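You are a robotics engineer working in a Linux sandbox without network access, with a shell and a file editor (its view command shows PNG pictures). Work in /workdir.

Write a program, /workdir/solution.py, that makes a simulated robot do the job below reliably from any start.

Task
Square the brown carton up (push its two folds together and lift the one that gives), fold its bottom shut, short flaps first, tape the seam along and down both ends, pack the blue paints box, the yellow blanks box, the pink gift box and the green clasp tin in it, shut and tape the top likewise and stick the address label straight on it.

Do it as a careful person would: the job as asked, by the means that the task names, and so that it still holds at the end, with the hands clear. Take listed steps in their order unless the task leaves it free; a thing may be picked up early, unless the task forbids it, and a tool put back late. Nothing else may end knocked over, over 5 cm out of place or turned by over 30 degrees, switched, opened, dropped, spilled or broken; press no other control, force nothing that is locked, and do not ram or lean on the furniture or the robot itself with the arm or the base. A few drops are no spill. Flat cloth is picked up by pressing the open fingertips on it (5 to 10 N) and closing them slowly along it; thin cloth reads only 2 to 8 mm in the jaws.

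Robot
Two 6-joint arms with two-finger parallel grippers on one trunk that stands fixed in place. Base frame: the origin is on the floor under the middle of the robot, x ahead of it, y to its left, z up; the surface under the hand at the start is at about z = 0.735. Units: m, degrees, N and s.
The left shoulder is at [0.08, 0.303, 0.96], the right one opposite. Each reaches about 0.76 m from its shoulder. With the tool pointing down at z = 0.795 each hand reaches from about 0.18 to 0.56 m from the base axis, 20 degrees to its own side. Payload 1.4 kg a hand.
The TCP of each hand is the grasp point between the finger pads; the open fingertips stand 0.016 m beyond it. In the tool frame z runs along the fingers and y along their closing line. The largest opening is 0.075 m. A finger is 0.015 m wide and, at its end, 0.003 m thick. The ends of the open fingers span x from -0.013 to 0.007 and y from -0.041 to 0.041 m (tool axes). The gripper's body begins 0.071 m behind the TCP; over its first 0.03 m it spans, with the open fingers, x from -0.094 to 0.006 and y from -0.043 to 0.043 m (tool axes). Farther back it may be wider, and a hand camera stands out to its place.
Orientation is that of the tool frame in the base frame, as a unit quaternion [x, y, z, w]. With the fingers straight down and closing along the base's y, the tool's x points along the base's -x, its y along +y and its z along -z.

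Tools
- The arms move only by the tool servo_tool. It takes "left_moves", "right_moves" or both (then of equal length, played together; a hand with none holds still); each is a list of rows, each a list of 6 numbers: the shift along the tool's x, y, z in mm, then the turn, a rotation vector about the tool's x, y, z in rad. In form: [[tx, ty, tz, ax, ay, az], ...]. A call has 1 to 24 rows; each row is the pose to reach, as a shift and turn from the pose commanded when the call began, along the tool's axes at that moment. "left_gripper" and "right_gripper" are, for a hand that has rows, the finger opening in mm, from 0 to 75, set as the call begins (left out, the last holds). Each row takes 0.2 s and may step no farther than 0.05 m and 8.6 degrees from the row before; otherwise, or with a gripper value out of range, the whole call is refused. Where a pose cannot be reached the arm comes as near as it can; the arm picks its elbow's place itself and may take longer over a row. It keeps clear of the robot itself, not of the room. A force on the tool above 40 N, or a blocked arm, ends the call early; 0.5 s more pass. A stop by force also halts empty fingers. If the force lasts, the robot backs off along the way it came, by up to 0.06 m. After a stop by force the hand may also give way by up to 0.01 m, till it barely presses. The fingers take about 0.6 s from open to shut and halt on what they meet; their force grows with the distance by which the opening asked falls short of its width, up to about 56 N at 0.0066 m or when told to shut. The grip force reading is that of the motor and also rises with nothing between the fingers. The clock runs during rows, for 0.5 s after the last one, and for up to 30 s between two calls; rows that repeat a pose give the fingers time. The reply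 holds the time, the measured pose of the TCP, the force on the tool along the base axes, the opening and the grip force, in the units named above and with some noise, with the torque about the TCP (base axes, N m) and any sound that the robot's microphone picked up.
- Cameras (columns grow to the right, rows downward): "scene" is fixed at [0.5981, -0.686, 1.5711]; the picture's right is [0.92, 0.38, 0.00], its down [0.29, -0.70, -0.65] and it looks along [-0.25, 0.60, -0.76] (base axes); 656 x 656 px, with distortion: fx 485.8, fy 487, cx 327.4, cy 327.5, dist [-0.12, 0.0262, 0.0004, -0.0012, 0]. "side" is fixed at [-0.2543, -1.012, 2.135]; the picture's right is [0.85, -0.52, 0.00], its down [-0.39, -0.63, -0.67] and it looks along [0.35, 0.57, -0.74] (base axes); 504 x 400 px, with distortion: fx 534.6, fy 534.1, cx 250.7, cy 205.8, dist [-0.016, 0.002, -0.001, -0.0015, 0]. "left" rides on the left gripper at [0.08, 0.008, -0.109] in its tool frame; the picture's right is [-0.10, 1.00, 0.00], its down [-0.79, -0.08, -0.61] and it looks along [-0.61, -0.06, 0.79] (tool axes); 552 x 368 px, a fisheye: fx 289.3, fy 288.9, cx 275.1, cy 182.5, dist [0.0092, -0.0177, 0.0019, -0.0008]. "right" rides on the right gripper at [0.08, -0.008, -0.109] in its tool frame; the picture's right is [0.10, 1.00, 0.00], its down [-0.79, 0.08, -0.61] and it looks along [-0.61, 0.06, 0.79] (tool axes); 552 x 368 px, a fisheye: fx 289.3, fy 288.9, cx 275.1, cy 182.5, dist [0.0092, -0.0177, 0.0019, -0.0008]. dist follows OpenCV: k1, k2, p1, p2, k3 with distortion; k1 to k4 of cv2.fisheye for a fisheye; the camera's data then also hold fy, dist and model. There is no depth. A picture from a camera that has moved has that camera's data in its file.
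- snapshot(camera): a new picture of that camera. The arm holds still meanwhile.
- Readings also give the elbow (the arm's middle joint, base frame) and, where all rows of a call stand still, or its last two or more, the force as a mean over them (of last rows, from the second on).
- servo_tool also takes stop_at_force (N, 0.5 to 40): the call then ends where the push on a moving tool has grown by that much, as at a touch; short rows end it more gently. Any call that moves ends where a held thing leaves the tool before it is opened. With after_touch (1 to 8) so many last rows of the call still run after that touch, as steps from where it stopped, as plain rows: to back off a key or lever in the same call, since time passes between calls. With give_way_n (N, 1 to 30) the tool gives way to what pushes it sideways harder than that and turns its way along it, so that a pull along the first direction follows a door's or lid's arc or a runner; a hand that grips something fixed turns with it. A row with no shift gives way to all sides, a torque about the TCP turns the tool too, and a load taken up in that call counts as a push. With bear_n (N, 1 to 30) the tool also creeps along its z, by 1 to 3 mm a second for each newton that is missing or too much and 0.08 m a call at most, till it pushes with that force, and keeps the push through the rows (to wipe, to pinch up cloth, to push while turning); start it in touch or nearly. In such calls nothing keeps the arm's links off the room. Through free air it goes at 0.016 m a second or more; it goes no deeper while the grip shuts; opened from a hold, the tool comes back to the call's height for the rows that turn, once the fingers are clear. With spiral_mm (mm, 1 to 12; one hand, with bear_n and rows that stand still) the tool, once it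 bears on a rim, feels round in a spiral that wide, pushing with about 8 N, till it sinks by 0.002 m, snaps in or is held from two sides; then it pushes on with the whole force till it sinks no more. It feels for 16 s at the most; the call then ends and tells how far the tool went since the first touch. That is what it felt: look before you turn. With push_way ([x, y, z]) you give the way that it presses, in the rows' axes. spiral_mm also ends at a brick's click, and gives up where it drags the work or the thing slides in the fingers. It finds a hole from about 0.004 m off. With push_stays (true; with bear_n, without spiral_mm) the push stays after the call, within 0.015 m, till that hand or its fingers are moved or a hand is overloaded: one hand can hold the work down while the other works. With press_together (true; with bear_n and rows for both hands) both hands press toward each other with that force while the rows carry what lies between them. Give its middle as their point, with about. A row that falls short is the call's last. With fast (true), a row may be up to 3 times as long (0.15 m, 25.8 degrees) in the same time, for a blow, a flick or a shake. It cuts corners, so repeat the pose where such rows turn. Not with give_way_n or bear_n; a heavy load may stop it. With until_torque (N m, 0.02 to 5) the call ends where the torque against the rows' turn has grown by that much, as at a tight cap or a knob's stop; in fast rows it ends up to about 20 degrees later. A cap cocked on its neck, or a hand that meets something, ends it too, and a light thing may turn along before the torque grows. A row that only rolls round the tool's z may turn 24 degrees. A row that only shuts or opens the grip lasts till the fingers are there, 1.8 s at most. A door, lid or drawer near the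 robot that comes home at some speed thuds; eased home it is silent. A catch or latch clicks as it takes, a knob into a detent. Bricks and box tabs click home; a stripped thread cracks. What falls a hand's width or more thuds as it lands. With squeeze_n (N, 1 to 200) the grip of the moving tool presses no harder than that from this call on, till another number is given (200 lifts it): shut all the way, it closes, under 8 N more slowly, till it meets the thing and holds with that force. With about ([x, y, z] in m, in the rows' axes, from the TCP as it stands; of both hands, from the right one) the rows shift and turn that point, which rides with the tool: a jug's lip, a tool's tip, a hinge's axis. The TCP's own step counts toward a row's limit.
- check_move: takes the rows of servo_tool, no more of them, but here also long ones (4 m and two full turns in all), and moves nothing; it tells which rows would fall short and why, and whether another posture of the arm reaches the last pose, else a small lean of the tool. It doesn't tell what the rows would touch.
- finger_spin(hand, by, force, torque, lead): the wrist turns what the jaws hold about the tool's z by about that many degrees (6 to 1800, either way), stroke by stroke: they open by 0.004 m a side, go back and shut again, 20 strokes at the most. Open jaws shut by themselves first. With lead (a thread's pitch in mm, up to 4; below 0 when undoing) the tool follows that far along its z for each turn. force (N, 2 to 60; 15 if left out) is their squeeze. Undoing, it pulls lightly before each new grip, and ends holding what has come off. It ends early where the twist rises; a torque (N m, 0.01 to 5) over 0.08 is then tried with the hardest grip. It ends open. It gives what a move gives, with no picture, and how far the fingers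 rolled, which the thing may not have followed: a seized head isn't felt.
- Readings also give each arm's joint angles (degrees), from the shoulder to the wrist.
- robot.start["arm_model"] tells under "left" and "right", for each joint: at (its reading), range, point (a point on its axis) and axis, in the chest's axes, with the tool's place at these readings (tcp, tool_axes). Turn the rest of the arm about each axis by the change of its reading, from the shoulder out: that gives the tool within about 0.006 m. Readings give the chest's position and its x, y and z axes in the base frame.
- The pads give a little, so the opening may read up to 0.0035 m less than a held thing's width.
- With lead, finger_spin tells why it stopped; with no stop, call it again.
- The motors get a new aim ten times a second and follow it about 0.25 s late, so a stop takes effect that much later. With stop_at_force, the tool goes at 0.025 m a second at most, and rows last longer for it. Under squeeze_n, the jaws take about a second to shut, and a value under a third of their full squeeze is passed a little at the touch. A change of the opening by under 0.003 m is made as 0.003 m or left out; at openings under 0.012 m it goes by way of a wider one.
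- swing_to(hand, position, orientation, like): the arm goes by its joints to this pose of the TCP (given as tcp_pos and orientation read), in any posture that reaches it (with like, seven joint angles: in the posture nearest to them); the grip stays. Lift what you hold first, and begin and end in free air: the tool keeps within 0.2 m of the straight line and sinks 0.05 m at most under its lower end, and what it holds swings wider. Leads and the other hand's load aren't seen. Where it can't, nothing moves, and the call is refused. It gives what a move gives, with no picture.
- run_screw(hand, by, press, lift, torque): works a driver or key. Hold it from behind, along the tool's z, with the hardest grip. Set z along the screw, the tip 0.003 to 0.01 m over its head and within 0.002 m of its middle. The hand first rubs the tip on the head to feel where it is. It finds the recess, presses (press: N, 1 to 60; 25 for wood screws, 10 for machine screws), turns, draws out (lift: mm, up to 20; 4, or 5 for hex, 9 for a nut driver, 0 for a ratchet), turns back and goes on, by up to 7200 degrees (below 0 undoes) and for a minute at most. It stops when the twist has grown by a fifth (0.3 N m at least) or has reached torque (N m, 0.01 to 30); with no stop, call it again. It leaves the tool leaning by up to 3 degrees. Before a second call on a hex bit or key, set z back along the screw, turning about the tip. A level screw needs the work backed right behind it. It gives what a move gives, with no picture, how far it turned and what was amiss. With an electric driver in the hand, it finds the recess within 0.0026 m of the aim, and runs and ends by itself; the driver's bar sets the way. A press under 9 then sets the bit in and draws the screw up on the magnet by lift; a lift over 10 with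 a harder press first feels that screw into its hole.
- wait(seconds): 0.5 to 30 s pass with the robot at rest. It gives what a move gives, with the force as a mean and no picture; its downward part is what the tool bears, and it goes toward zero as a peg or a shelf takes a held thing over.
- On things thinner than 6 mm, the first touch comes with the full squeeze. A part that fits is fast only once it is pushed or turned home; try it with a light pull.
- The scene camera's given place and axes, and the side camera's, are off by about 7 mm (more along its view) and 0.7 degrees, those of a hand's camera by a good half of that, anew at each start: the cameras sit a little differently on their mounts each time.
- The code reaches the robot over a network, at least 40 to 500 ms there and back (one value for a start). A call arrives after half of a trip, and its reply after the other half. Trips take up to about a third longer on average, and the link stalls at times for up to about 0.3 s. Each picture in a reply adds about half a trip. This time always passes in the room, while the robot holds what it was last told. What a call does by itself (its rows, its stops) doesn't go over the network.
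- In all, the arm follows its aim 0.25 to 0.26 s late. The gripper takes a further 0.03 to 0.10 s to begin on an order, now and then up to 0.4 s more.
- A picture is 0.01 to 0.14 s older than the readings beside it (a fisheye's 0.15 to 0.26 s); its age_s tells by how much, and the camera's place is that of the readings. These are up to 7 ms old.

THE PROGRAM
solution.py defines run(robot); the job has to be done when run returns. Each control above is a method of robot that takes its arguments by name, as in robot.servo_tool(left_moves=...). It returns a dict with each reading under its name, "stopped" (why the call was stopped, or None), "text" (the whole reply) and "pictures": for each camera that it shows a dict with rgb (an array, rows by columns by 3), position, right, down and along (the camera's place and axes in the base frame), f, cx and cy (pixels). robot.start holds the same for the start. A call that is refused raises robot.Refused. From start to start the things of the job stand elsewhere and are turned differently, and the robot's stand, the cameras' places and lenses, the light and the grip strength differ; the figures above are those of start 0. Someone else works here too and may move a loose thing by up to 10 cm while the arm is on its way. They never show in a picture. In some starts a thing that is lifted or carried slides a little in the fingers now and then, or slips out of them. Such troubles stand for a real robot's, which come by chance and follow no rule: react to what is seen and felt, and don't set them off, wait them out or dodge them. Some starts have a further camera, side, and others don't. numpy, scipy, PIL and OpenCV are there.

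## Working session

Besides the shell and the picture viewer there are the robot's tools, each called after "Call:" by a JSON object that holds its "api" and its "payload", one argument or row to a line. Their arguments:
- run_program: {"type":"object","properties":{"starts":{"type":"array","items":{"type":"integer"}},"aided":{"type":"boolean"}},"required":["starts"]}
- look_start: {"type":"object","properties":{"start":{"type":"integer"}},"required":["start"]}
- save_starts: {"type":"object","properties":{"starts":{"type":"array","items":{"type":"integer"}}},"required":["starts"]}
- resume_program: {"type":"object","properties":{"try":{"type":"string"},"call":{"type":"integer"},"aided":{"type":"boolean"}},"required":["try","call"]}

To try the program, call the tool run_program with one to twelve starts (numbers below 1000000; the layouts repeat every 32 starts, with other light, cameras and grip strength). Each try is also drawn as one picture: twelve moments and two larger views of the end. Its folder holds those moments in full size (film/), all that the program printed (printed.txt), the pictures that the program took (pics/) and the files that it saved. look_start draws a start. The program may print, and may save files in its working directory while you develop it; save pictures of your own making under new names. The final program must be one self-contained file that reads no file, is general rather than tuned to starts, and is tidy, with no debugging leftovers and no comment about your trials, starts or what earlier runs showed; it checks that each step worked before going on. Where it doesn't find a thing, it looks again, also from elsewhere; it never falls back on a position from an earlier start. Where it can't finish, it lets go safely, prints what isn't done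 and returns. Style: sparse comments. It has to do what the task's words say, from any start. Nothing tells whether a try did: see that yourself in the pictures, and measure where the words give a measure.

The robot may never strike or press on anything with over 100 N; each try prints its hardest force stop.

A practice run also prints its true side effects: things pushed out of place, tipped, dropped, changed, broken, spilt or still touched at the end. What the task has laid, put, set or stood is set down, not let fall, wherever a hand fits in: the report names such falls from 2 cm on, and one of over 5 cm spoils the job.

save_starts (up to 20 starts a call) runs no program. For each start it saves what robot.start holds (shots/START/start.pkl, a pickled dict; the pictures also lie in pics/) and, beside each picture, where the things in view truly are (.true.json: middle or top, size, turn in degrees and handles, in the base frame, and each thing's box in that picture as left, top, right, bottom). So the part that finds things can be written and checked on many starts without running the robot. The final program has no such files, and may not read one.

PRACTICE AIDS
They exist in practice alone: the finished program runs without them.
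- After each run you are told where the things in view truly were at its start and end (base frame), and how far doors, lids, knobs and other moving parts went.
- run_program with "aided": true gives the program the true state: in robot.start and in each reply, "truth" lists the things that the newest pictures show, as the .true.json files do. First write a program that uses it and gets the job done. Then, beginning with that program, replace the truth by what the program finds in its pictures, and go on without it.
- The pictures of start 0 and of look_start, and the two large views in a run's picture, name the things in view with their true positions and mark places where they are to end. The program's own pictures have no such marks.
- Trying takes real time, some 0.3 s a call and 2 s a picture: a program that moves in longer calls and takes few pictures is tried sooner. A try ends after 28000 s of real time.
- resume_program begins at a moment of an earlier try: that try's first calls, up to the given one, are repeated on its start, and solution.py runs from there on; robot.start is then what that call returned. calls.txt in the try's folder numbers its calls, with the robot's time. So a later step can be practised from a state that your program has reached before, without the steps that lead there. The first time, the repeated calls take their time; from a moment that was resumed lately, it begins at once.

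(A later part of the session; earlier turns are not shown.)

```bash
cd /workdir; cat dev/rig.py
```

```text
from kin import *
from scipy.spatial.distance import cdist

TABLE = 0.735
DRAG, DRAG_PER_LOAD = vec(0.4, 0.34, 0.05, 0.8, 0.85, 0.8), vec(0.05, 0.15, 0.22, 0.33, 0.4, 0.3)
SAG, SAG_PER_LOAD = vec(0, 0.06, 0.1, -0.06, 0.09, 0), vec(0, -0.03, -0.06, 0.05, -0.46, 0)
STIFF = np.radians(vec(80, 80, 80, 10, 10, 10))
ERROR_MEAN = np.r_[np.zeros(6), 0.25, 0.15, 0.1, 0.5, 0.5, 1.0, np.zeros(2), np.zeros(5), np.zeros(6)]
ERROR_SPREAD = np.r_[1.0, 1.5, 1.5, 3, 2, 4, 0.15, 0.12, 0.1, 0.35, 0.3, 0.6, 0.8, 0.5, 7, 6, 3, 0.5, 1.0, 4, 4, 4, 0.35, 0.35, 0.35]
MM_DEG = np.r_[[1e-3] * 3, [np.pi / 180] * 3]
FREE_LOW = np.maximum(LOW + 6, (-100, -50, 35, -90, -90, -120))
TIP = vec(-0.003, 0, 0.016)


def tip(p, R, point=TIP):
    """The tool pose that has this point of the hand at p."""
    return frame(vec(*p) - R @ vec(*point), R)


class Failure(Exception):
    pass


def hand_balls(width):
    """The hand as spheres (x, y, z, radius) in the tool frame."""
    balls = [(x, y * (width / 2 + 0.0015 + 0.0125 * t), 0.014 - 0.087 * t, 0.002 + 0.0125 * t)
             for t in (0, 0.15, 0.33, 0.55, 0.8) for y in (-1, 1)
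             for x in np.linspace(0.005 - 0.012 * t, -0.011 - 0.068 * t, 2 + int(3 * t))]
    balls += [(x, y, -0.088, 0.019) for x in (-0.077, -0.044, -0.011) for y in (-0.033, 0, 0.033)]
    balls += [(-0.044, 0, z, 0.038) for z in (-0.13, -0.165, -0.2)]
    return np.array(balls + [(0.085, 0, -0.115, 0.022), (0.045, 0, -0.125, 0.015), (0.015, 0, -0.13, 0.015)])


def placed(T, balls):
    return np.c_[at(T, balls[:, :3]), balls[:, 3]]


def ball_gap(a, b):
    return (cdist(a[:, :3], b[:, :3]) - a[:, 3:] - b[:, 3]).min()


class Space(dict):
    """What the arms keep clear of: for each name, boxes as (frame, half sizes)."""

    def ruler(self, without=()):
        boxes = [(frame((0, 0, 0.75)), (0.12, 0.42, 0.21)), (frame((0, 0, 1.2)), (0.05, 0.06, 0.4))]
        boxes += [box for name, group in self.items() if name not in without for box in group]
        frames, halves = (np.array(part) for part in zip(*boxes))

        def gap(balls):
            d = np.abs((balls[:, :3] - frames[:, None, :3, 3]) @ frames[:, :3, :3]) - halves[:, None]
            d = np.linalg.norm(np.maximum(d, 0), axis=2) + np.minimum(d.max(2), 0)
            return (np.minimum(d.min(0), balls[:, 2] - TABLE) - balls[:, 3]).min()
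        return gap


class Arm:
    """An arm's commanded pose and a model of where its hand truly is.

    error holds joint offsets, backlash, wrist droop, the base's misplacement and the camera's.
    """

    weight, heavy, cargo = 0.0, np.zeros(3), np.zeros((0, 4))

    def __init__(self, name, side, reading):
        self.name, self.side = name, side
        self.error = ERROR_MEAN.copy()
        self.way = np.zeros(6)
        self.push, self.contact = np.zeros(3), vec(0, 0, 0.016)
        self.note(reading)
        self.sent = self.read
        self.aim = self.link(self.motor, self.way)

    def note(self, r):
        self.read = frame(r[self.name + '_tcp_pos'], Rot.from_quat(r[self.name + '_orientation']).as_matrix())
        self.motor = joints_of(self.side, r[self.name + '_joint angles'])
        self.width = r[self.name + '_grip_width']
        self.force = vec(*r[self.name + '_ft_force'])

    def droop(self, q, e):
        _, P, A = forward(self.side, q)
        heavy = at(forward(self.side, q)[0], (-0.044, 0, -0.11))
        load = np.cross(heavy - P[3:5], (0, 0, -1))
        return np.r_[0, 0, 0, e[12:14] * np.tanh((load * A[3:5]).sum(1) / 0.02), 0]

    def stand(self, e):
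        B = frame((0.06, 0.3 * self.side, 0.96))
        return B @ twist(np.r_[e[14:19], 0] * MM_DEG) @ inv(B)

    def link(self, motor, way, e=None):
        e = self.error if e is None else e
        return motor + e[:6] - e[6:12] * way + self.droop(motor, e)

    def hand(self, motor, way, e=None):
        e = self.error if e is None else e
        return self.stand(e) @ forward(self.side, self.link(motor, way, e))[0]

    @property
    def pose(self):
        return self.hand(self.motor, self.way)

    @property
    def goal(self):
        return self.stand(self.error) @ forward(self.side, self.aim)[0]

    def angles(self, T):
        return inverse(self.side, inv(self.stand(self.error)) @ T)[0]

    def room(self, T):
        q, room = inverse(self.side, inv(self.stand(self.error)) @ T)
        q = q - self.error[:6]
        return min(room + 3, (q - LOW).min() - 1.5, (HIGH - q).min() - 1.5, inverse(self.side, forward(self.side, q)[0])[1] + 3)

    def within(self, T, margin=3):
        """The pose, leaned about the fingertips as little as it takes to be in reach."""
        end = at(T, TIP)
        across = rz(heading(end - (0.06, 0.3 * self.side, 0))) @ vec(0, -1, 0)
        for lean in [0] + [k * s for k in range(3, 64, 3) for s in (1, -1)]:
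            S = tip(end, turn(across, lean) @ T[:3, :3])
            if self.room(S) >= margin:
                return S
        return T

    def shape(self, width=None):
        """A function that gives the arm from its elbow on, with what it carries, as spheres for given link angles."""
        hand, stand = np.vstack([hand_balls(self.width if width is None else width), self.cargo]), self.stand(self.error)
        share = np.linspace(0, 1, 6)[:, None]

        def balls(q):
            T, P, _ = forward(self.side, q)
            bend = P[2] - 0.06 * (rz(q[0]) @ ry(q[1] + q[2]))[:, 0]
            links = np.vstack([P[2], bend + (P[3] - bend) * share, (P[3] + P[4]) / 2])
            return placed(stand, np.vstack([placed(T, hand), np.c_[links, np.full(8, 0.036)]]))
        return balls

    def lever(self, q, point=None):
        return jacobian(self.side, q, at(forward(self.side, q)[0], self.contact if point is None else point))[:3]

    def burden(self, q):
        """By how many degrees friction holds each joint back, and by how many its load does."""
        T, P, A = forward(self.side, q)
        middles = [(P[1] + P[2]) / 2, (P[2] + P[3]) / 2, (P[3] + P[4]) / 2, at(T, (-0.044, 0, -0.1))]
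        own = sum(np.cross(p - P, (0, 0, -w)) * (np.arange(6) <= last)[:, None]
                  for p, w, last in zip(middles, (12.8, 9.8, 3.9, 7.8), (1, 2, 3, 5)))
        own = (own * A).sum(1)
        carried = -self.lever(q, self.heavy)[2] * self.weight
        total = own + carried - self.push @ self.lever(q)
        return DRAG + DRAG_PER_LOAD * np.abs(total), SAG + SAG_PER_LOAD * own - carried / STIFF

    @property
    def pressing(self):
        """The force that the hand puts on what it touches, reckoned from how far the joints are held back."""
        drag, sag = self.burden(self.motor)
        torque = (inverse(self.side, self.sent)[0] - self.motor - sag - drag * self.way) * STIFF
        weight = 1 / (drag * STIFF + 0.15)
        return np.linalg.lstsq(self.lever(self.motor).T * weight[:, None], torque * weight, rcond=None)[0]

    def order(self, q, push=None, extra=0):
        """The pose to command so that the links come to q against friction and backlash, and push with that force."""
        self.push = self.push if push is None else push
        self.way = np.clip(self.way + (q - self.aim) / 0.25, -1, 1)
        self.aim = q
        e = self.error
        drag, sag = self.burden(q)
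        motor = q - e[:6] - self.droop(q - e[:6], e) + (e[6:12] + drag) * self.way + sag + extra
        motor += self.lever(q).T @ self.push / STIFF
        return forward(self.side, np.clip(motor, LOW - 1, HIGH + 1))[0]


def strides(knots, pace, n=None):
    """Joint angles at even steps along these knots, each of which is passed."""
    lengths = np.array([np.max(np.abs(b - a) / vec(0.7, 0.7, 0.8, 1, 1, 1.1)) for a, b in zip(knots, knots[1:])]) + 1e-6
    counts = np.ceil(lengths / pace).astype(int)
    while counts.sum() < (n or 0):
        counts[np.argmax(lengths / counts)] += 1
    return [a + (b - a) * (k + 1) / m for a, b, m in zip(knots, knots[1:], counts) for k in range(m)]


class Rig:
    def __init__(self, robot):
        self.robot, self.space = robot, Space()
        self.L, self.R = Arm('left', 1, robot.start), Arm('right', -1, robot.start)
        self.arms = (self.L, self.R)
        self.cameras = [c for c in ('scene', 'side') if c in robot.start['pictures']]

    def call(self, name, **args):
        r = getattr(self.robot, name)(**args)
        if 'left_tcp_pos' in r:
            for arm in self.arms:
                arm.note(r)
        return r

    def send(self, orders, **options):
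        """Play commanded poses, given for each arm in lists of equal length."""
        rows = {arm: [] for arm in orders}
        for i in range(len(next(iter(orders.values())))):
            last = {arm: rows[arm][-1] if rows[arm] else arm.sent for arm in orders}
            n = 1 + int(max(np.max(np.divide(apart(last[arm], orders[arm][i]), (0.047, 8.2))) for arm in orders))
            for arm in orders:
                rows[arm] += [blend(last[arm], orders[arm][i], (k + 1) / n) for k in range(n)]
        total = len(next(iter(rows.values())))
        size = int(np.ceil(total / np.ceil(total / 24)))
        for first in range(0, total, size):
            args = dict(options)
            for arm in rows:
                part = rows[arm][first:first + size]
                steps = [inv(arm.sent) @ T for T in part]
                args[arm.name + '_moves'] = [np.r_[S[:3, 3] * 1000, rotvec(S[:3, :3])].tolist() for S in steps]
                arm.sent = part[-1]
            r = self.call('servo_tool', **args)
            if r['stopped'] or 'out of reach' in r['text']:
                for arm in self.arms if r['stopped'] else rows:
                    self.lost(arm, r)
                return False
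        return True

    def lost(self, arm, r):
        arm.way = np.zeros(6)
        arm.sent, arm.aim = arm.read, arm.link(arm.motor, arm.way)

    def move(self, paths, step=0.03, swing=6.0, push=None, rows=1, **options):
        """Take the hands through true poses along straight lines, in step with each other."""
        paths = {arm: np.reshape(path, (-1, 4, 4)) for arm, path in paths.items()}
        dense = {arm: [arm.goal] for arm in paths}
        for i in range(max(map(len, paths.values()))):
            ends = {arm: (dense[arm][-1], path[min(i, len(path) - 1)]) for arm, path in paths.items()}
            n = max(rows, 1 + int(max(np.max(np.divide(apart(*ends[arm]), (step, swing))) for arm in paths) - 1e-6))
            for arm in paths:
                dense[arm] += [blend(*ends[arm], (k + 1) / n) for k in range(n)]
        for arm in paths:
            if min(arm.room(T) for T in dense[arm][1:]) < min(-2.5, arm.room(dense[arm][0]) - 0.5):
                raise Failure(f'the {arm.name} hand cannot reach there')
        orders = {}
        for arm in paths:
            forces = np.linspace(arm.push, (push or {}).get(arm, arm.push), len(dense[arm]))
            orders[arm] = [arm.order(arm.angles(T), F) for T, F in zip(dense[arm][1:], forces[1:])]
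        return self.send(orders, **options)

    def route(self, arm, end, balls, other):
        """Link angles from where the arm is to end that keep clear of things and of the other arm's spheres."""
        ruler, chance = self.space.ruler(), np.random.default_rng(0)
        ends = [balls(arm.aim), balls(end)]
        gaps = [min(ruler(b), ball_gap(b, other)) for b in ends]

        def clear(q):
            b = balls(q)
            away = [np.linalg.norm(b[0, :3] - e[0, :3]) for e in ends]
            need = min(0.028, *(g + 0.15 * d - 0.002 for g, d in zip(gaps, away)))
            return ruler(b) > need and ball_gap(b, other) > need

        def free(a, b):
            return clear(b) and all(map(clear, chance.permutation(strides([a, b], 2.5))))

        def nearest(tree, q):
            return min(tree, key=lambda branch: np.abs(branch[-1] - q).sum())

        trees, knots = ([[arm.aim]], [[end]]), [arm.aim, end] if free(arm.aim, end) else None
        for k in range(2500):
            if knots:
                break
            spread = min(15 + k / 10, 45) * vec(0.7, 0.8, 1, 1, 0.8, 0.8)
            q = arm.aim + (end - arm.aim) * chance.uniform(-0.1, 1.1) + spread * (chance.normal(size=6) - (0, 0.6, 0.4, 0, 0, 0))
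            q = np.clip(q, FREE_LOW, HIGH - 6)
            branch = nearest(trees[k % 2], q)
            q = branch[-1] + (q - branch[-1]) * min(1, chance.uniform(5, 30) / np.abs(q - branch[-1]).max())
            if free(branch[-1], q):
                trees[k % 2].append(branch + [q])
                across = nearest(trees[1 - k % 2], q)
                if free(q, across[-1]):
                    knots = (branch + [q] + across[::-1])[::1 - 2 * (k % 2)]
        for _ in range(40 if knots and len(knots) > 2 else 0):
            i, j = np.sort(chance.choice(len(knots) - 1, 2, replace=False))
            a, b = (knots[n] + (knots[n + 1] - knots[n]) * np.clip(chance.uniform(-0.5, 1.5), 0, 1) for n in (i, j))
            if free(a, b):
                knots = knots[:i + 1] + [a, b] + knots[j + 1:]
                knots = [q for q, last in zip(knots, [None] + knots) if last is None or np.abs(q - last).max() > 1e-6]
            if len(knots) == 2:
                break
        return knots

    def travel(self, goals, pace=7.0, **options):
        """Take the hands to true poses by their joints, round what is in the way."""
        ends = {arm: arm.angles(goals[arm]) if arm in goals else arm.aim for arm in self.arms}
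        shapes = {arm: arm.shape(max(arm.width, options.get(arm.name + '_gripper', 0) / 1000)) for arm in self.arms}
        if min(arm.room(T) for arm, T in goals.items()) < -2.5:
            raise Failure('a place is out of reach')
        for first, second in (self.arms, self.arms[::-1]):
            knots = {arm: self.route(arm, ends[arm], shapes[arm], shapes[other](q))
                     for arm, other, q in ((first, second, second.aim), (second, first, ends[first])) if arm in goals}
            if all(knots.values()):
                break
        else:
            raise Failure('there is no free way for the hands')
        n = max(len(strides(k, pace)) for k in knots.values())
        ways = {arm: strides(k, pace, n) for arm, k in knots.items()}
        if len(ways) == 1 or all(ball_gap(*map(lambda arm, q: shapes[arm](q), ways, qs)) > 0.03 for qs in zip(*ways.values())):
            return self.send({arm: [arm.order(q) for q in way] for arm, way in ways.items()}, **options)
        return all(self.send({arm: [arm.order(q) for q in strides(k, pace)]},
                             **{a: b for a, b in options.items() if arm.name in a or 'gripper' not in a})
                   for arm, k in knots.items())

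    def settle(self, *arms, tolerance=0.003):
        """Let free hands come to rest, and nudge them once if they stand off their goals."""
        self.send({arm: [arm.sent] for arm in arms})
        orders = {}
        for arm in arms:
            if apart(arm.pose, arm.goal)[0] > tolerance:
                miss = np.clip(arm.aim - arm.link(arm.motor, arm.way), -1.5, 1.5)
                miss *= np.abs(miss) > vec(0.2, 0.2, 0.25, 0.4, 0.5, 1)
                extra = np.where(miss * arm.way > 0, miss, 0)
                arm.way = np.where(miss == 0, arm.way, np.sign(miss))
                orders[arm] = [arm.order(arm.aim, extra=extra)] * 2
        if orders:
            self.send(orders)

    def grip(self, arm, mm, squeeze=200, rows=1):
        self.send({arm: [arm.sent] * rows}, **{arm.name + '_gripper': mm, 'squeeze_n': squeeze})
        return arm.width
```

```bash
cd /workdir; cat dev/job.py
```

```text
from ex import *
O,UP=vec(0,0,0),vec(0,0,1)
REVERSED=frame((-0.052,-0.021,-0.006),down(180))
def note(g,t,*arms):
    say(g.robot.n,t,*['%s miss %s P %s'%(a.name[0],((at(a.pose,a.contact)-at(a.goal,a.contact))*1000).round(0),a.pressing.round(1)) for a in arms])
def seebox(g,s=115):
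    snap(g); t=g.robot.truth; a=t['brown carton']
    c=min((vec(*a['centre'])+rz(a['yaw'])@vec(0,k,0) for k in (.075,-.075)),key=lambda c:np.hypot(c[0]-.43,c[1]))
    return frame(c,rz(s+wrap(a['yaw']-s,180)))
def tape_pass(g,B,reach,release):
    L,R=g.arms; X=B[:3,0]; s=heading(X); g.grasp=REVERSED
    def go(x,z,b,F=O,**k): g.move({R:gun_at(at(B,(x,0,z+.053)),s,b)@g.grasp},push={R:F},**k)
    def ro(t): say(g.robot.n,t,'roller',(at(inv(B),at(R.pose,R.contact))*1000-(0,0,53)).round(0),'P',(R.pressing@B[:3,:3]).round(1))
    go(-.15,.04,115); snap(g,q=1); snap(g,'left',q=1)
    g.grasp=inv(true_gun(g,R.pose@inv(g.grasp)))@R.pose; load(R,g.grasp); say('grasp',(g.grasp[:3,3]*1000).round(0),apart(g.grasp,REVERSED))
    b=112; where=lambda:at(inv(B),at(R.pose,R.contact))-(0,0,.053)
    go(-.15,-.046,b); g.settle(R); ro('near')
    go(-.124,-.046,b,X*1.5,step=.012); go(-.124,-.046,b,X*4,rows=2); ro('wall')
    go(-.124,-.010,b,X*4+UP*.5,step=.007); ro('up')
    for z in (.008,.016,.024,.032):
        go(-.122,z,b,X*3.5+UP*.5,step=.005); ro('edge')
        if where()[0]>-.114: break
    else: say('EDGE not found')
    go(-.09,.012,b,X-UP*2,step=.008); ro('over')
    go(-.08,.012,b,X-UP*5,step=.005); ro('top')
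    if where()[2]<.002: raise Failure('fell')
    go(-.02,.012,100,X*.5-UP*5,step=.009); ro('top')
    if release:
        g.move({L:L.goal},rows=3,push={L:O}); g.move({L:L.within(shifted(L.goal,X*.09+UP*.04))}); g.travel({L:frame((.36,.45,.98),down(20,15))})
        go(.055,.012,90,X*.5-UP*5,step=.009); ro('top')
    x=.055 if release else -.02
    go(x,.012,115,-UP*3); go(x,.012,126,-UP*3); ro('tilt')
    go(x-.02,.09,110); ro('off')
def clasp_pose(B,axis,arm,half,z,toe,lean):
    """closed fingertips on the wall whose outward normal has this heading"""
    n=rz(axis)@vec(1,0,0); fwd=axis-90*arm.side+15*(arm.side<0)
    return tip(B[:3,3]+n*half+UP*z,turn(np.cross(UP,n),toe)@down(fwd,lean))
def quarter(g,B,to,z=.03,look=True):
    """turn the carton clockwise by two fingertips"""
    L,R=g.arms; s=heading(B[:3,0]); k=int(np.round((s-95)/90)); a0=s-90*k; half=(.1118,.0768)[k%2]
    def poses(B,a,gap,z): return {arm:arm.within(clasp_pose(B,a+90-90*arm.side,arm,half+gap+.003,z,18,35)) for arm in g.arms}
    def squeeze(a,F): return {arm:-arm.side*F*(rz(a)@vec(1,0,0)) for arm in g.arms}
    g.travel(poses(B,a0,.03,z+.07),left_gripper=0,right_gripper=0); g.move(poses(B,a0,.02,z)); g.move(poses(B,a0,0,z),step=.008,push=squeeze(a0,1)); g.move(poses(B,a0,0,z),rows=2,push=squeeze(a0,5)); note(g,'clasp',L,R)
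    by=wrap(heading(to[:3,0])-s); n=int(abs(by)/30+.99)
    for i in range(n):
        way=[poses(blend(B,to,u),a0+by*u,0,z) for u in (i+np.arange(1,5)/4)/n]
        g.move({arm:[w[arm] for w in way] for arm in g.arms},push=squeeze(a0+by*(i+1)/n,5),swing=9); note(g,'turn',L,R)
        if look: snap(g)
    g.move(poses(to,a0+by,0,z),rows=2,push=squeeze(0,0)); g.move(poses(to,a0+by,.02,z)); g.move(poses(to,a0+by,.03,z+.07))

def lower(g,arm,T,weight):
    """come down onto the table in short steps"""
    g.move({arm:up(T,.02)},step=.02); g.settle(arm)
    for h in (.008,.002,-.003,-.008,-.013):
        g.move({arm:up(T,h)}); note(g,'lower',arm)
        if arm.pose[2,3]-arm.goal[2,3]>.004: break
def lay_gun(g,G,hold):
    R=g.R; lower(g,R,G@hold,4.6); load(R,None); g.move({R:up(R.goal,R.pose[2,3]-R.goal[2,3])}); note(g,'laid',R); say(((R.pose-G@hold)[:3,3]*1000).round(0))
    g.grip(R,55,rows=2); g.move({R:up(R.goal,.09)})
def clasp(n,phi,toe,spin=0):
    d=turn(n,phi)@-UP; z=-n*np.sin(np.radians(toe))+np.cos(np.radians(toe))*d; y=-np.cross(n,d)
    return np.column_stack([np.cross(y,z),y,z])@rz(spin)
def pivots(g,P,s,gap=0):
    n=rz(s)@vec(1,0,0)
    return {k:tip(P+k.side*n*(.1148+gap),clasp(k.side*n,-30*k.side,40,-120*k.side)) for k in g.arms}
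def roll(g,P0,s,high,P1,s1):
    """hang the carton between two fingertips, let it swing round, set it down"""
    L,R=g.arms; sq=lambda s,f:{k:-k.side*(rz(s)@vec(1,0,0))*f for k in g.arms}
    g.travel(pivots(g,P0,s,.022),left_gripper=0,right_gripper=0); g.settle(L,R)
    g.move(pivots(g,P0,s),step=.008,push=sq(s,1)); g.move(pivots(g,P0,s),rows=2,push=sq(s,6)); note(g,'clasp',L,R)
    top=vec(*P1[:2],TABLE+high)
    g.move(pivots(g,top-UP*.03,98),step=.012,push=sq(98,6)); g.move(pivots(g,top,98),step=.008); g.move(pivots(g,top,s1),rows=8,push=sq(s1,6)); snap(g)
    g.move(pivots(g,P1,s1),step=.009); note(g,'down',L,R); snap(g)
    g.move(pivots(g,P1,s1),rows=2,push=sq(s1,0)); g.move(pivots(g,P1,s1,.022)); snap(g)
def flip(g,B,W):
    s=heading(B[:3,0]); g.space['carton']=carton_boxes(B,SHUT); V=frame(W[:3,3],rz(98))
    roll(g,at(B,(0,.05,-.006)),s,.205,at(V,(0,0,.128)),98); g.space['carton']=[(V@frame((0,.03,.077)),(.112,.09,.077))]
    roll(g,at(V,(0,.027,.075)),98,.14,at(W,(0,0,.083)),heading(W[:3,0])); g.space['carton']=carton_boxes(W@frame((0,0,.052)),low=SHUT)
def carton_boxes(B,up=(0,0,0,0),low=(0,0,0,0)):
    """B: middle of the walls; flap angles inward for +x, -x, +y, -y"""
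    o=[(B,(.112,.077,.053))]
    for (yaw,r,wd,h),a,b in zip(((0,.11,.072,.047),(180,.11,.072,.047),(90,.075,.107,.051),(-90,.075,.107,.051)),up,low):
        W=B@frame(R=rz(yaw))@frame((r,0,0))
        o+=[(W@frame((0,0,h),ry(-a))@frame((0,0,.038)),(.002,wd,.038)),(W@frame((0,0,-h),ry(b))@frame((0,0,-.038)),(.002,wd,.038))]
    return o
SHUT=(90,)*4
GUN_BALLS=np.array([(x,-.02,0,.021) for x in (-.135,-.1,-.065,-.03)]+[(.038+.032*np.cos(a),.006+.032*np.sin(a),0,.032) for a in np.arange(6)*np.pi/3]+[(.1,-.035,0,.028)]+[(.14,-.045,z,.016) for z in (-.018,0,.018)])
def gun_boxes(G): return [(G@frame((-.085,-.02,0)),(.07,.013,.019)),(G@frame((.038,.006,0)),(.053,.053,.029)),(G@frame((.115,-.04,0)),(.04,.023,.029))]
def true_space(g):
    T=start_truth(10)
    for k in ('blue paints box','yellow blanks box','pink gift box','green clasp tin'):
        t=T[k]; g.space[k]=[(frame(t['centre'],rz(t['yaw'])),vec(*t['size'])/2)]
    t=T['address label']; g.space['feeder']=[(frame((*t['centre'][:2],.773),rz(t['yaw'])),(.07,.09,.04))]
from dbg import truth as start_truth
_load=load
def load(arm,hold):
    _load(arm,hold); arm.cargo=np.zeros((0,4)) if hold is None else placed(inv(hold),GUN_BALLS)
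import ex; ex.load=load

SIZES={'blue paints box':(.095,.045,.038),'yellow blanks box':(.085,.05,.034),'pink gift box':(.07,.05,.028),'green clasp tin':(.047,.047,.034)}
upright=seebox
def pack(g,name,B,xs,y,lean,tilt,off=0):
    size=vec(*SIZES[name]); arm=g.R if 'tin' in name else g.L; t=start_truth(10)[name]; c=vec(*t['centre']); h=size[2]
    yaws=[heading(c-(.06,-.3,0))] if 'tin' in name else [t['yaw'],t['yaw']+180]
    deep=h/2-.008-.01*abs(np.sin(np.radians(lean))); T=max((tip(c-rz(a)@vec(off,0,deep),down(a,lean)) for a in yaws),key=arm.room); del g.space[name]
    g.travel({arm:arm.within(up(T,.06))},**{arm.name+'_gripper':min(75,size[1]*1000+24)}); g.move({arm:up(T,.03)}); g.settle(arm); g.move({arm:T},step=.015)
    w=g.grip(arm,0,25,rows=6); held=inv(arm.pose)@frame(c,rz(heading(-T[:3,0]))); say(name,'width',w)
    arm.cargo=placed(held,np.array([(x,0,0,.03) for x in np.linspace(-1,1,3)*(size[0]/2-.02)])); arm.weight,arm.heavy=.8,held[:3,3]
    g.move({arm:arm.within(up(T,.07))}); note(g,'lifted',arm)
    F=frame((*B[:2,3],TABLE),B[:3,:3]); z=.0085+h/2-deep+.025*abs(np.sin(np.radians(tilt)))
    P=lambda x,y,z,k=1:F@tip((x,y,z),rx(tilt*k)@down(180*(arm is g.L),lean))
    top,mid=arm.within(P(xs[0],0,.215+h/2,0),6),arm.within(P(xs[0],y*.6,.15,.6),4)
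    assert g.travel({arm:top}); g.settle(arm); snap(g); way=[mid,arm.within(P(xs[1],y,.11),2)]
    g.move({arm:way},step=.015); g.settle(arm); note(g,'in',arm); g.move({arm:P(xs[1],y,z+.01)},step=.012); note(g,'down',arm); snap(g)
    g.move({arm:[P(xs[2],y,z+.006),P(xs[2],y,z)]},step=.006); note(g,'set',arm); arm.weight=0; arm.cargo=Arm.cargo
    g.grip(arm,w*1000+11,rows=2); g.move({arm:[P(xs[1],y,z+.03),way[1],mid,top]},step=.02); snap(g); tr(g,name)
    if g.robot.truth.get(name): say('   in box',(at(inv(F),g.robot.truth[name]['centre'])*1000).round(0))
def full(g):
    """the carton's true 6-dof frame from the wall middles; z towards the top flaps"""
    t=g.robot.truth; M={'':(0,.075,0),' back wall':(0,-.075,0),' left wall':(-.11,0,0),' right wall':(.11,0,0)}
    a=t['brown carton']; P=[(M[k],t['brown carton'+k]['centre']) for k in M if t.get('brown carton'+k,{}).get('n',-9)==g.robot.n]
    if a['n']!=g.robot.n: return None
    X=rz(a['yaw'])@vec(1,0,0); R0=np.column_stack([X,np.cross(UP,X),UP])
    return a,P

def shut_short(g,B,limit):
    L,R=g.arms; HS={L:hinge(B,'+x'),R:hinge(B,'-x')}
    def short(a,gap=.003,r=None):
        o={}
        for k in g.arms:
            b=min(a,limit) if k is R else a
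            o[k]=on_flap(HS[k],b,r or np.interp(b,(45,120,150),(.06,.05,.058)),.025,np.interp(b,(130,150,172),(25,8,-10)),5*(k is R),k.side,gap)
        return o
    P=short(0,.025); g.travel({k:k.within(up(P[k],.03)) for k in g.arms},left_gripper=0,right_gripper=0); g.move({k:k.within(P[k]) for k in g.arms}); g.settle(L,R)
    for aa,F in (((0,15,30,45),2),((60,75,90),2.5),((105,120,135),3),((150,),4.5),((172,),4.5)):
        Q=[short(a) for a in aa]; a=aa[-1]
        g.move({k:[k.within(q[k],0) for q in Q] for k in g.arms},step=.01,push={L:-F*normal(HS[L],a),R:-F*normal(HS[R],min(a,limit))*(1+.3*(a>limit))}); note(g,a,L,R); snap(g)
    g.move(short(110,r=.05),step=.015,push={L:O,R:O}); g.move({a:a.within(T) for a,T in short(80,.085,.03).items()}); snap(g)
def shut_long(g,look):
    L,R=g.arms; B=look(g); H={R:hinge(B,'+y'),L:hinge(B,'-y')}; Y=B[:3,1]; g.space['carton']=carton_boxes(B,(70,70,0,0))
    def near(a,gap=.002,r=.06): return tip(arc(H[R],a,r,.012,gap),H[R][:3,:3]@down(180,np.interp(a,(0,90),(70,45))))
    def far(a,tw,w=0,gap=0,r=.05,lean=55): return tip(arc(H[L],a,r,.068,gap),B[:3,:3]@rx(-tw)@down(180,lean),(-.003,w/2,.016))
    press=lambda z:B@tip((-.065,.02,z),down(0,45))
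    g.travel({L:up(far(0,0),.06),R:press(.11)},left_gripper=50,right_gripper=0); g.settle(L,R)
    g.move({L:far(0,0),R:press(.042)},step=.012,push={R:-UP*2}); g.move({L:L.goal},rows=3,left_gripper=0); note(g,'pinch',L,R); snap(g)
    g.move({L:[far(b,b+3) for b in range(10,51,10)]+[far(38,38)]},step=.008,swing=5,push={L:-UP*3}); note(g,'twist',L,R); snap(g)
    g.move({R:press(.075)@frame((0,0,-.07))},push={R:O}); g.space['carton']=carton_boxes(B,(90,90,0,38))
    why(g,{R:near(0,.025)},right=.07); g.travel({R:near(0,.025)},right_gripper=70); snap(g); g.move({R:near(0)},step=.008)
    for F in (4,6,8,10):
        g.move({R:near(18),L:L.goal},rows=2,push={R:-Y*F-UP,L:Y*F-UP*2}); note(g,F,L,R); snap(g)
        if ((L.pose-L.goal)[:3,3]-(R.pose-R.goal)[:3,3])@Y>.003: break
    for a in (40,65,90):
        f=-normal(H[R],a)*3; g.move({R:near(a,r=.055),L:L.goal},step=.008,push={R:f,L:-Y*(f@Y)-UP}); note(g,a,L,R); snap(g)
    g.move({R:R.goal,L:L.goal},rows=2,push={R:-UP*12,L:O}); L.contact=vec(-.003,.025,.016)
    g.move({L:far(35,0,.05,.002,.057)},swing=5,left_gripper=50); B=look(g); H[L]=hinge(B,'-y')
    for a,F in ((55,4),(72,6.5),(90,8.5)):
        g.move({L:far(a,0,.05,.002,.06)},step=.008,push={L:-normal(H[L],a)*F}); note(g,a,L,R); snap(g)
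    L.contact=TIP; B=look(g); hold=lambda lean:tip(at(B,(.07,0,.053)),B[:3,:3]@down(180,lean))
    g.move({L:hold(55)},rows=3,push={L:-UP*12}); g.move({R:R.goal,L:hold(50)},rows=3,push={L:-UP*16,R:O})
    g.move({R:shifted(R.goal,(-.02,-.10,.06))}); g.move({L:hold(30)},rows=3,push={L:-UP*16}); note(g,'hold',L); snap(g); g.space['carton']=carton_boxes(B,SHUT,SHUT)
def why(g,goals,**w):
    for a,T in goals.items():
        o=[k for k in g.arms if k is not a][0]; sh=a.shape(w.get(a.name))
        for t,q in (('from',a.aim),('to',a.angles(T))):
            b=sh(q); say(a.name,t,q.round(0),'room',round(a.room(T)),'space %.3f other %.3f'%(g.space.ruler()(b),ball_gap(b,o.shape()(o.aim))))
HOME={'left':frame((.33,.33,.98),down(0,10)),'right':frame((.33,-.28,.98),down(0,10))}
def gun_now(g):
    t=g.robot.truth.get('red tape gun',dict(centre=(.526,-.398,.764),yaw=-83)); return frame(t['centre'],rz(t['yaw']))
def fetch(g,G):
    R=g.R; g.travel({R:up(G@REVERSED,.07)},right_gripper=55); g.space.pop('gun',None); g.move({R:G@REVERSED},step=.02); w=g.grip(R,0,rows=4); load(R,REVERSED); g.move({R:up(G@REVERSED,.07)},step=.02); say('gun',w)
def park(g,G):
    R=g.R; g.travel({R:up(G@g.grasp,.07)}); lay_gun(g,G,frame((g.grasp[0,3],-.021,-.006),down(180))); g.space['gun']=gun_boxes(G)
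def label(g,A,B):
    """A: the label, x from its free end to the far one"""
    L,R=g.arms; s=heading(B[:3,0]); d=.046
    grab=lambda a,p:A@tip((-d,0,0),down(0,90-p,-90))@frame((0,0,-a))
    g.travel({L:grab(.06,25)},left_gripper=26); g.move({L:grab(.025,25)},step=.015); g.settle(L); snap(g,'left',q=1); g.move({L:grab(0,25)},step=.008); note(g,'label',L)
    say('w',g.grip(L,0,rows=6)); snap(g,q=1); snap(g,'left',q=1); keep(g)
    g.move({L:up(grab(0,25),.02)},step=.006); g.move({L:up(grab(.02,25),.07)},step=.012); note(g,'peeled',L); snap(g,q=1); snap(g,'left',q=1); tr(g,'address label')
    lay=lambda h,p=25,x=0:B@tip((d+x,-.028,.053+h),down(180,90-p,-90))
    g.travel({L:lay(.08)}); g.settle(L); snap(g,q=1); snap(g,'left',q=1); tr(g,'address label'); keep(g)
    for h in (.04,.02,.006):
        g.move({L:lay(h)},step=.008); note(g,h,L); snap(g,q=1); tr(g,'address label')
    snap(g,'left',q=1); keep(g)
    press=lambda x,h:B@tip((x,-.028,.053+h),down(0,35))
    g.travel({R:press(-.04,.04)},right_gripper=36); g.move({R:press(-.04,0)},step=.01); g.move({R:press(-.04,0)},rows=2,push={R:-UP*6}); g.move({R:press(0,0)},step=.01); snap(g,q=1); tr(g,'address label')
    g.move({L:L.goal},rows=3,left_gripper=8); g.move({L:lay(.006,25,.05)},step=.008); note(g,'out',L,R); snap(g,q=1); snap(g,'left',q=1); g.move({L:L.within(lay(.06,25,.09))}); tr(g,'address label')
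    g.move({R:press(.05,0)},step=.01); g.move({R:press(.05,.05)},push={R:O}); g.travel({k:HOME[k.name] for k in g.arms}); snap(g,q=1); tr(g,'address label')
```

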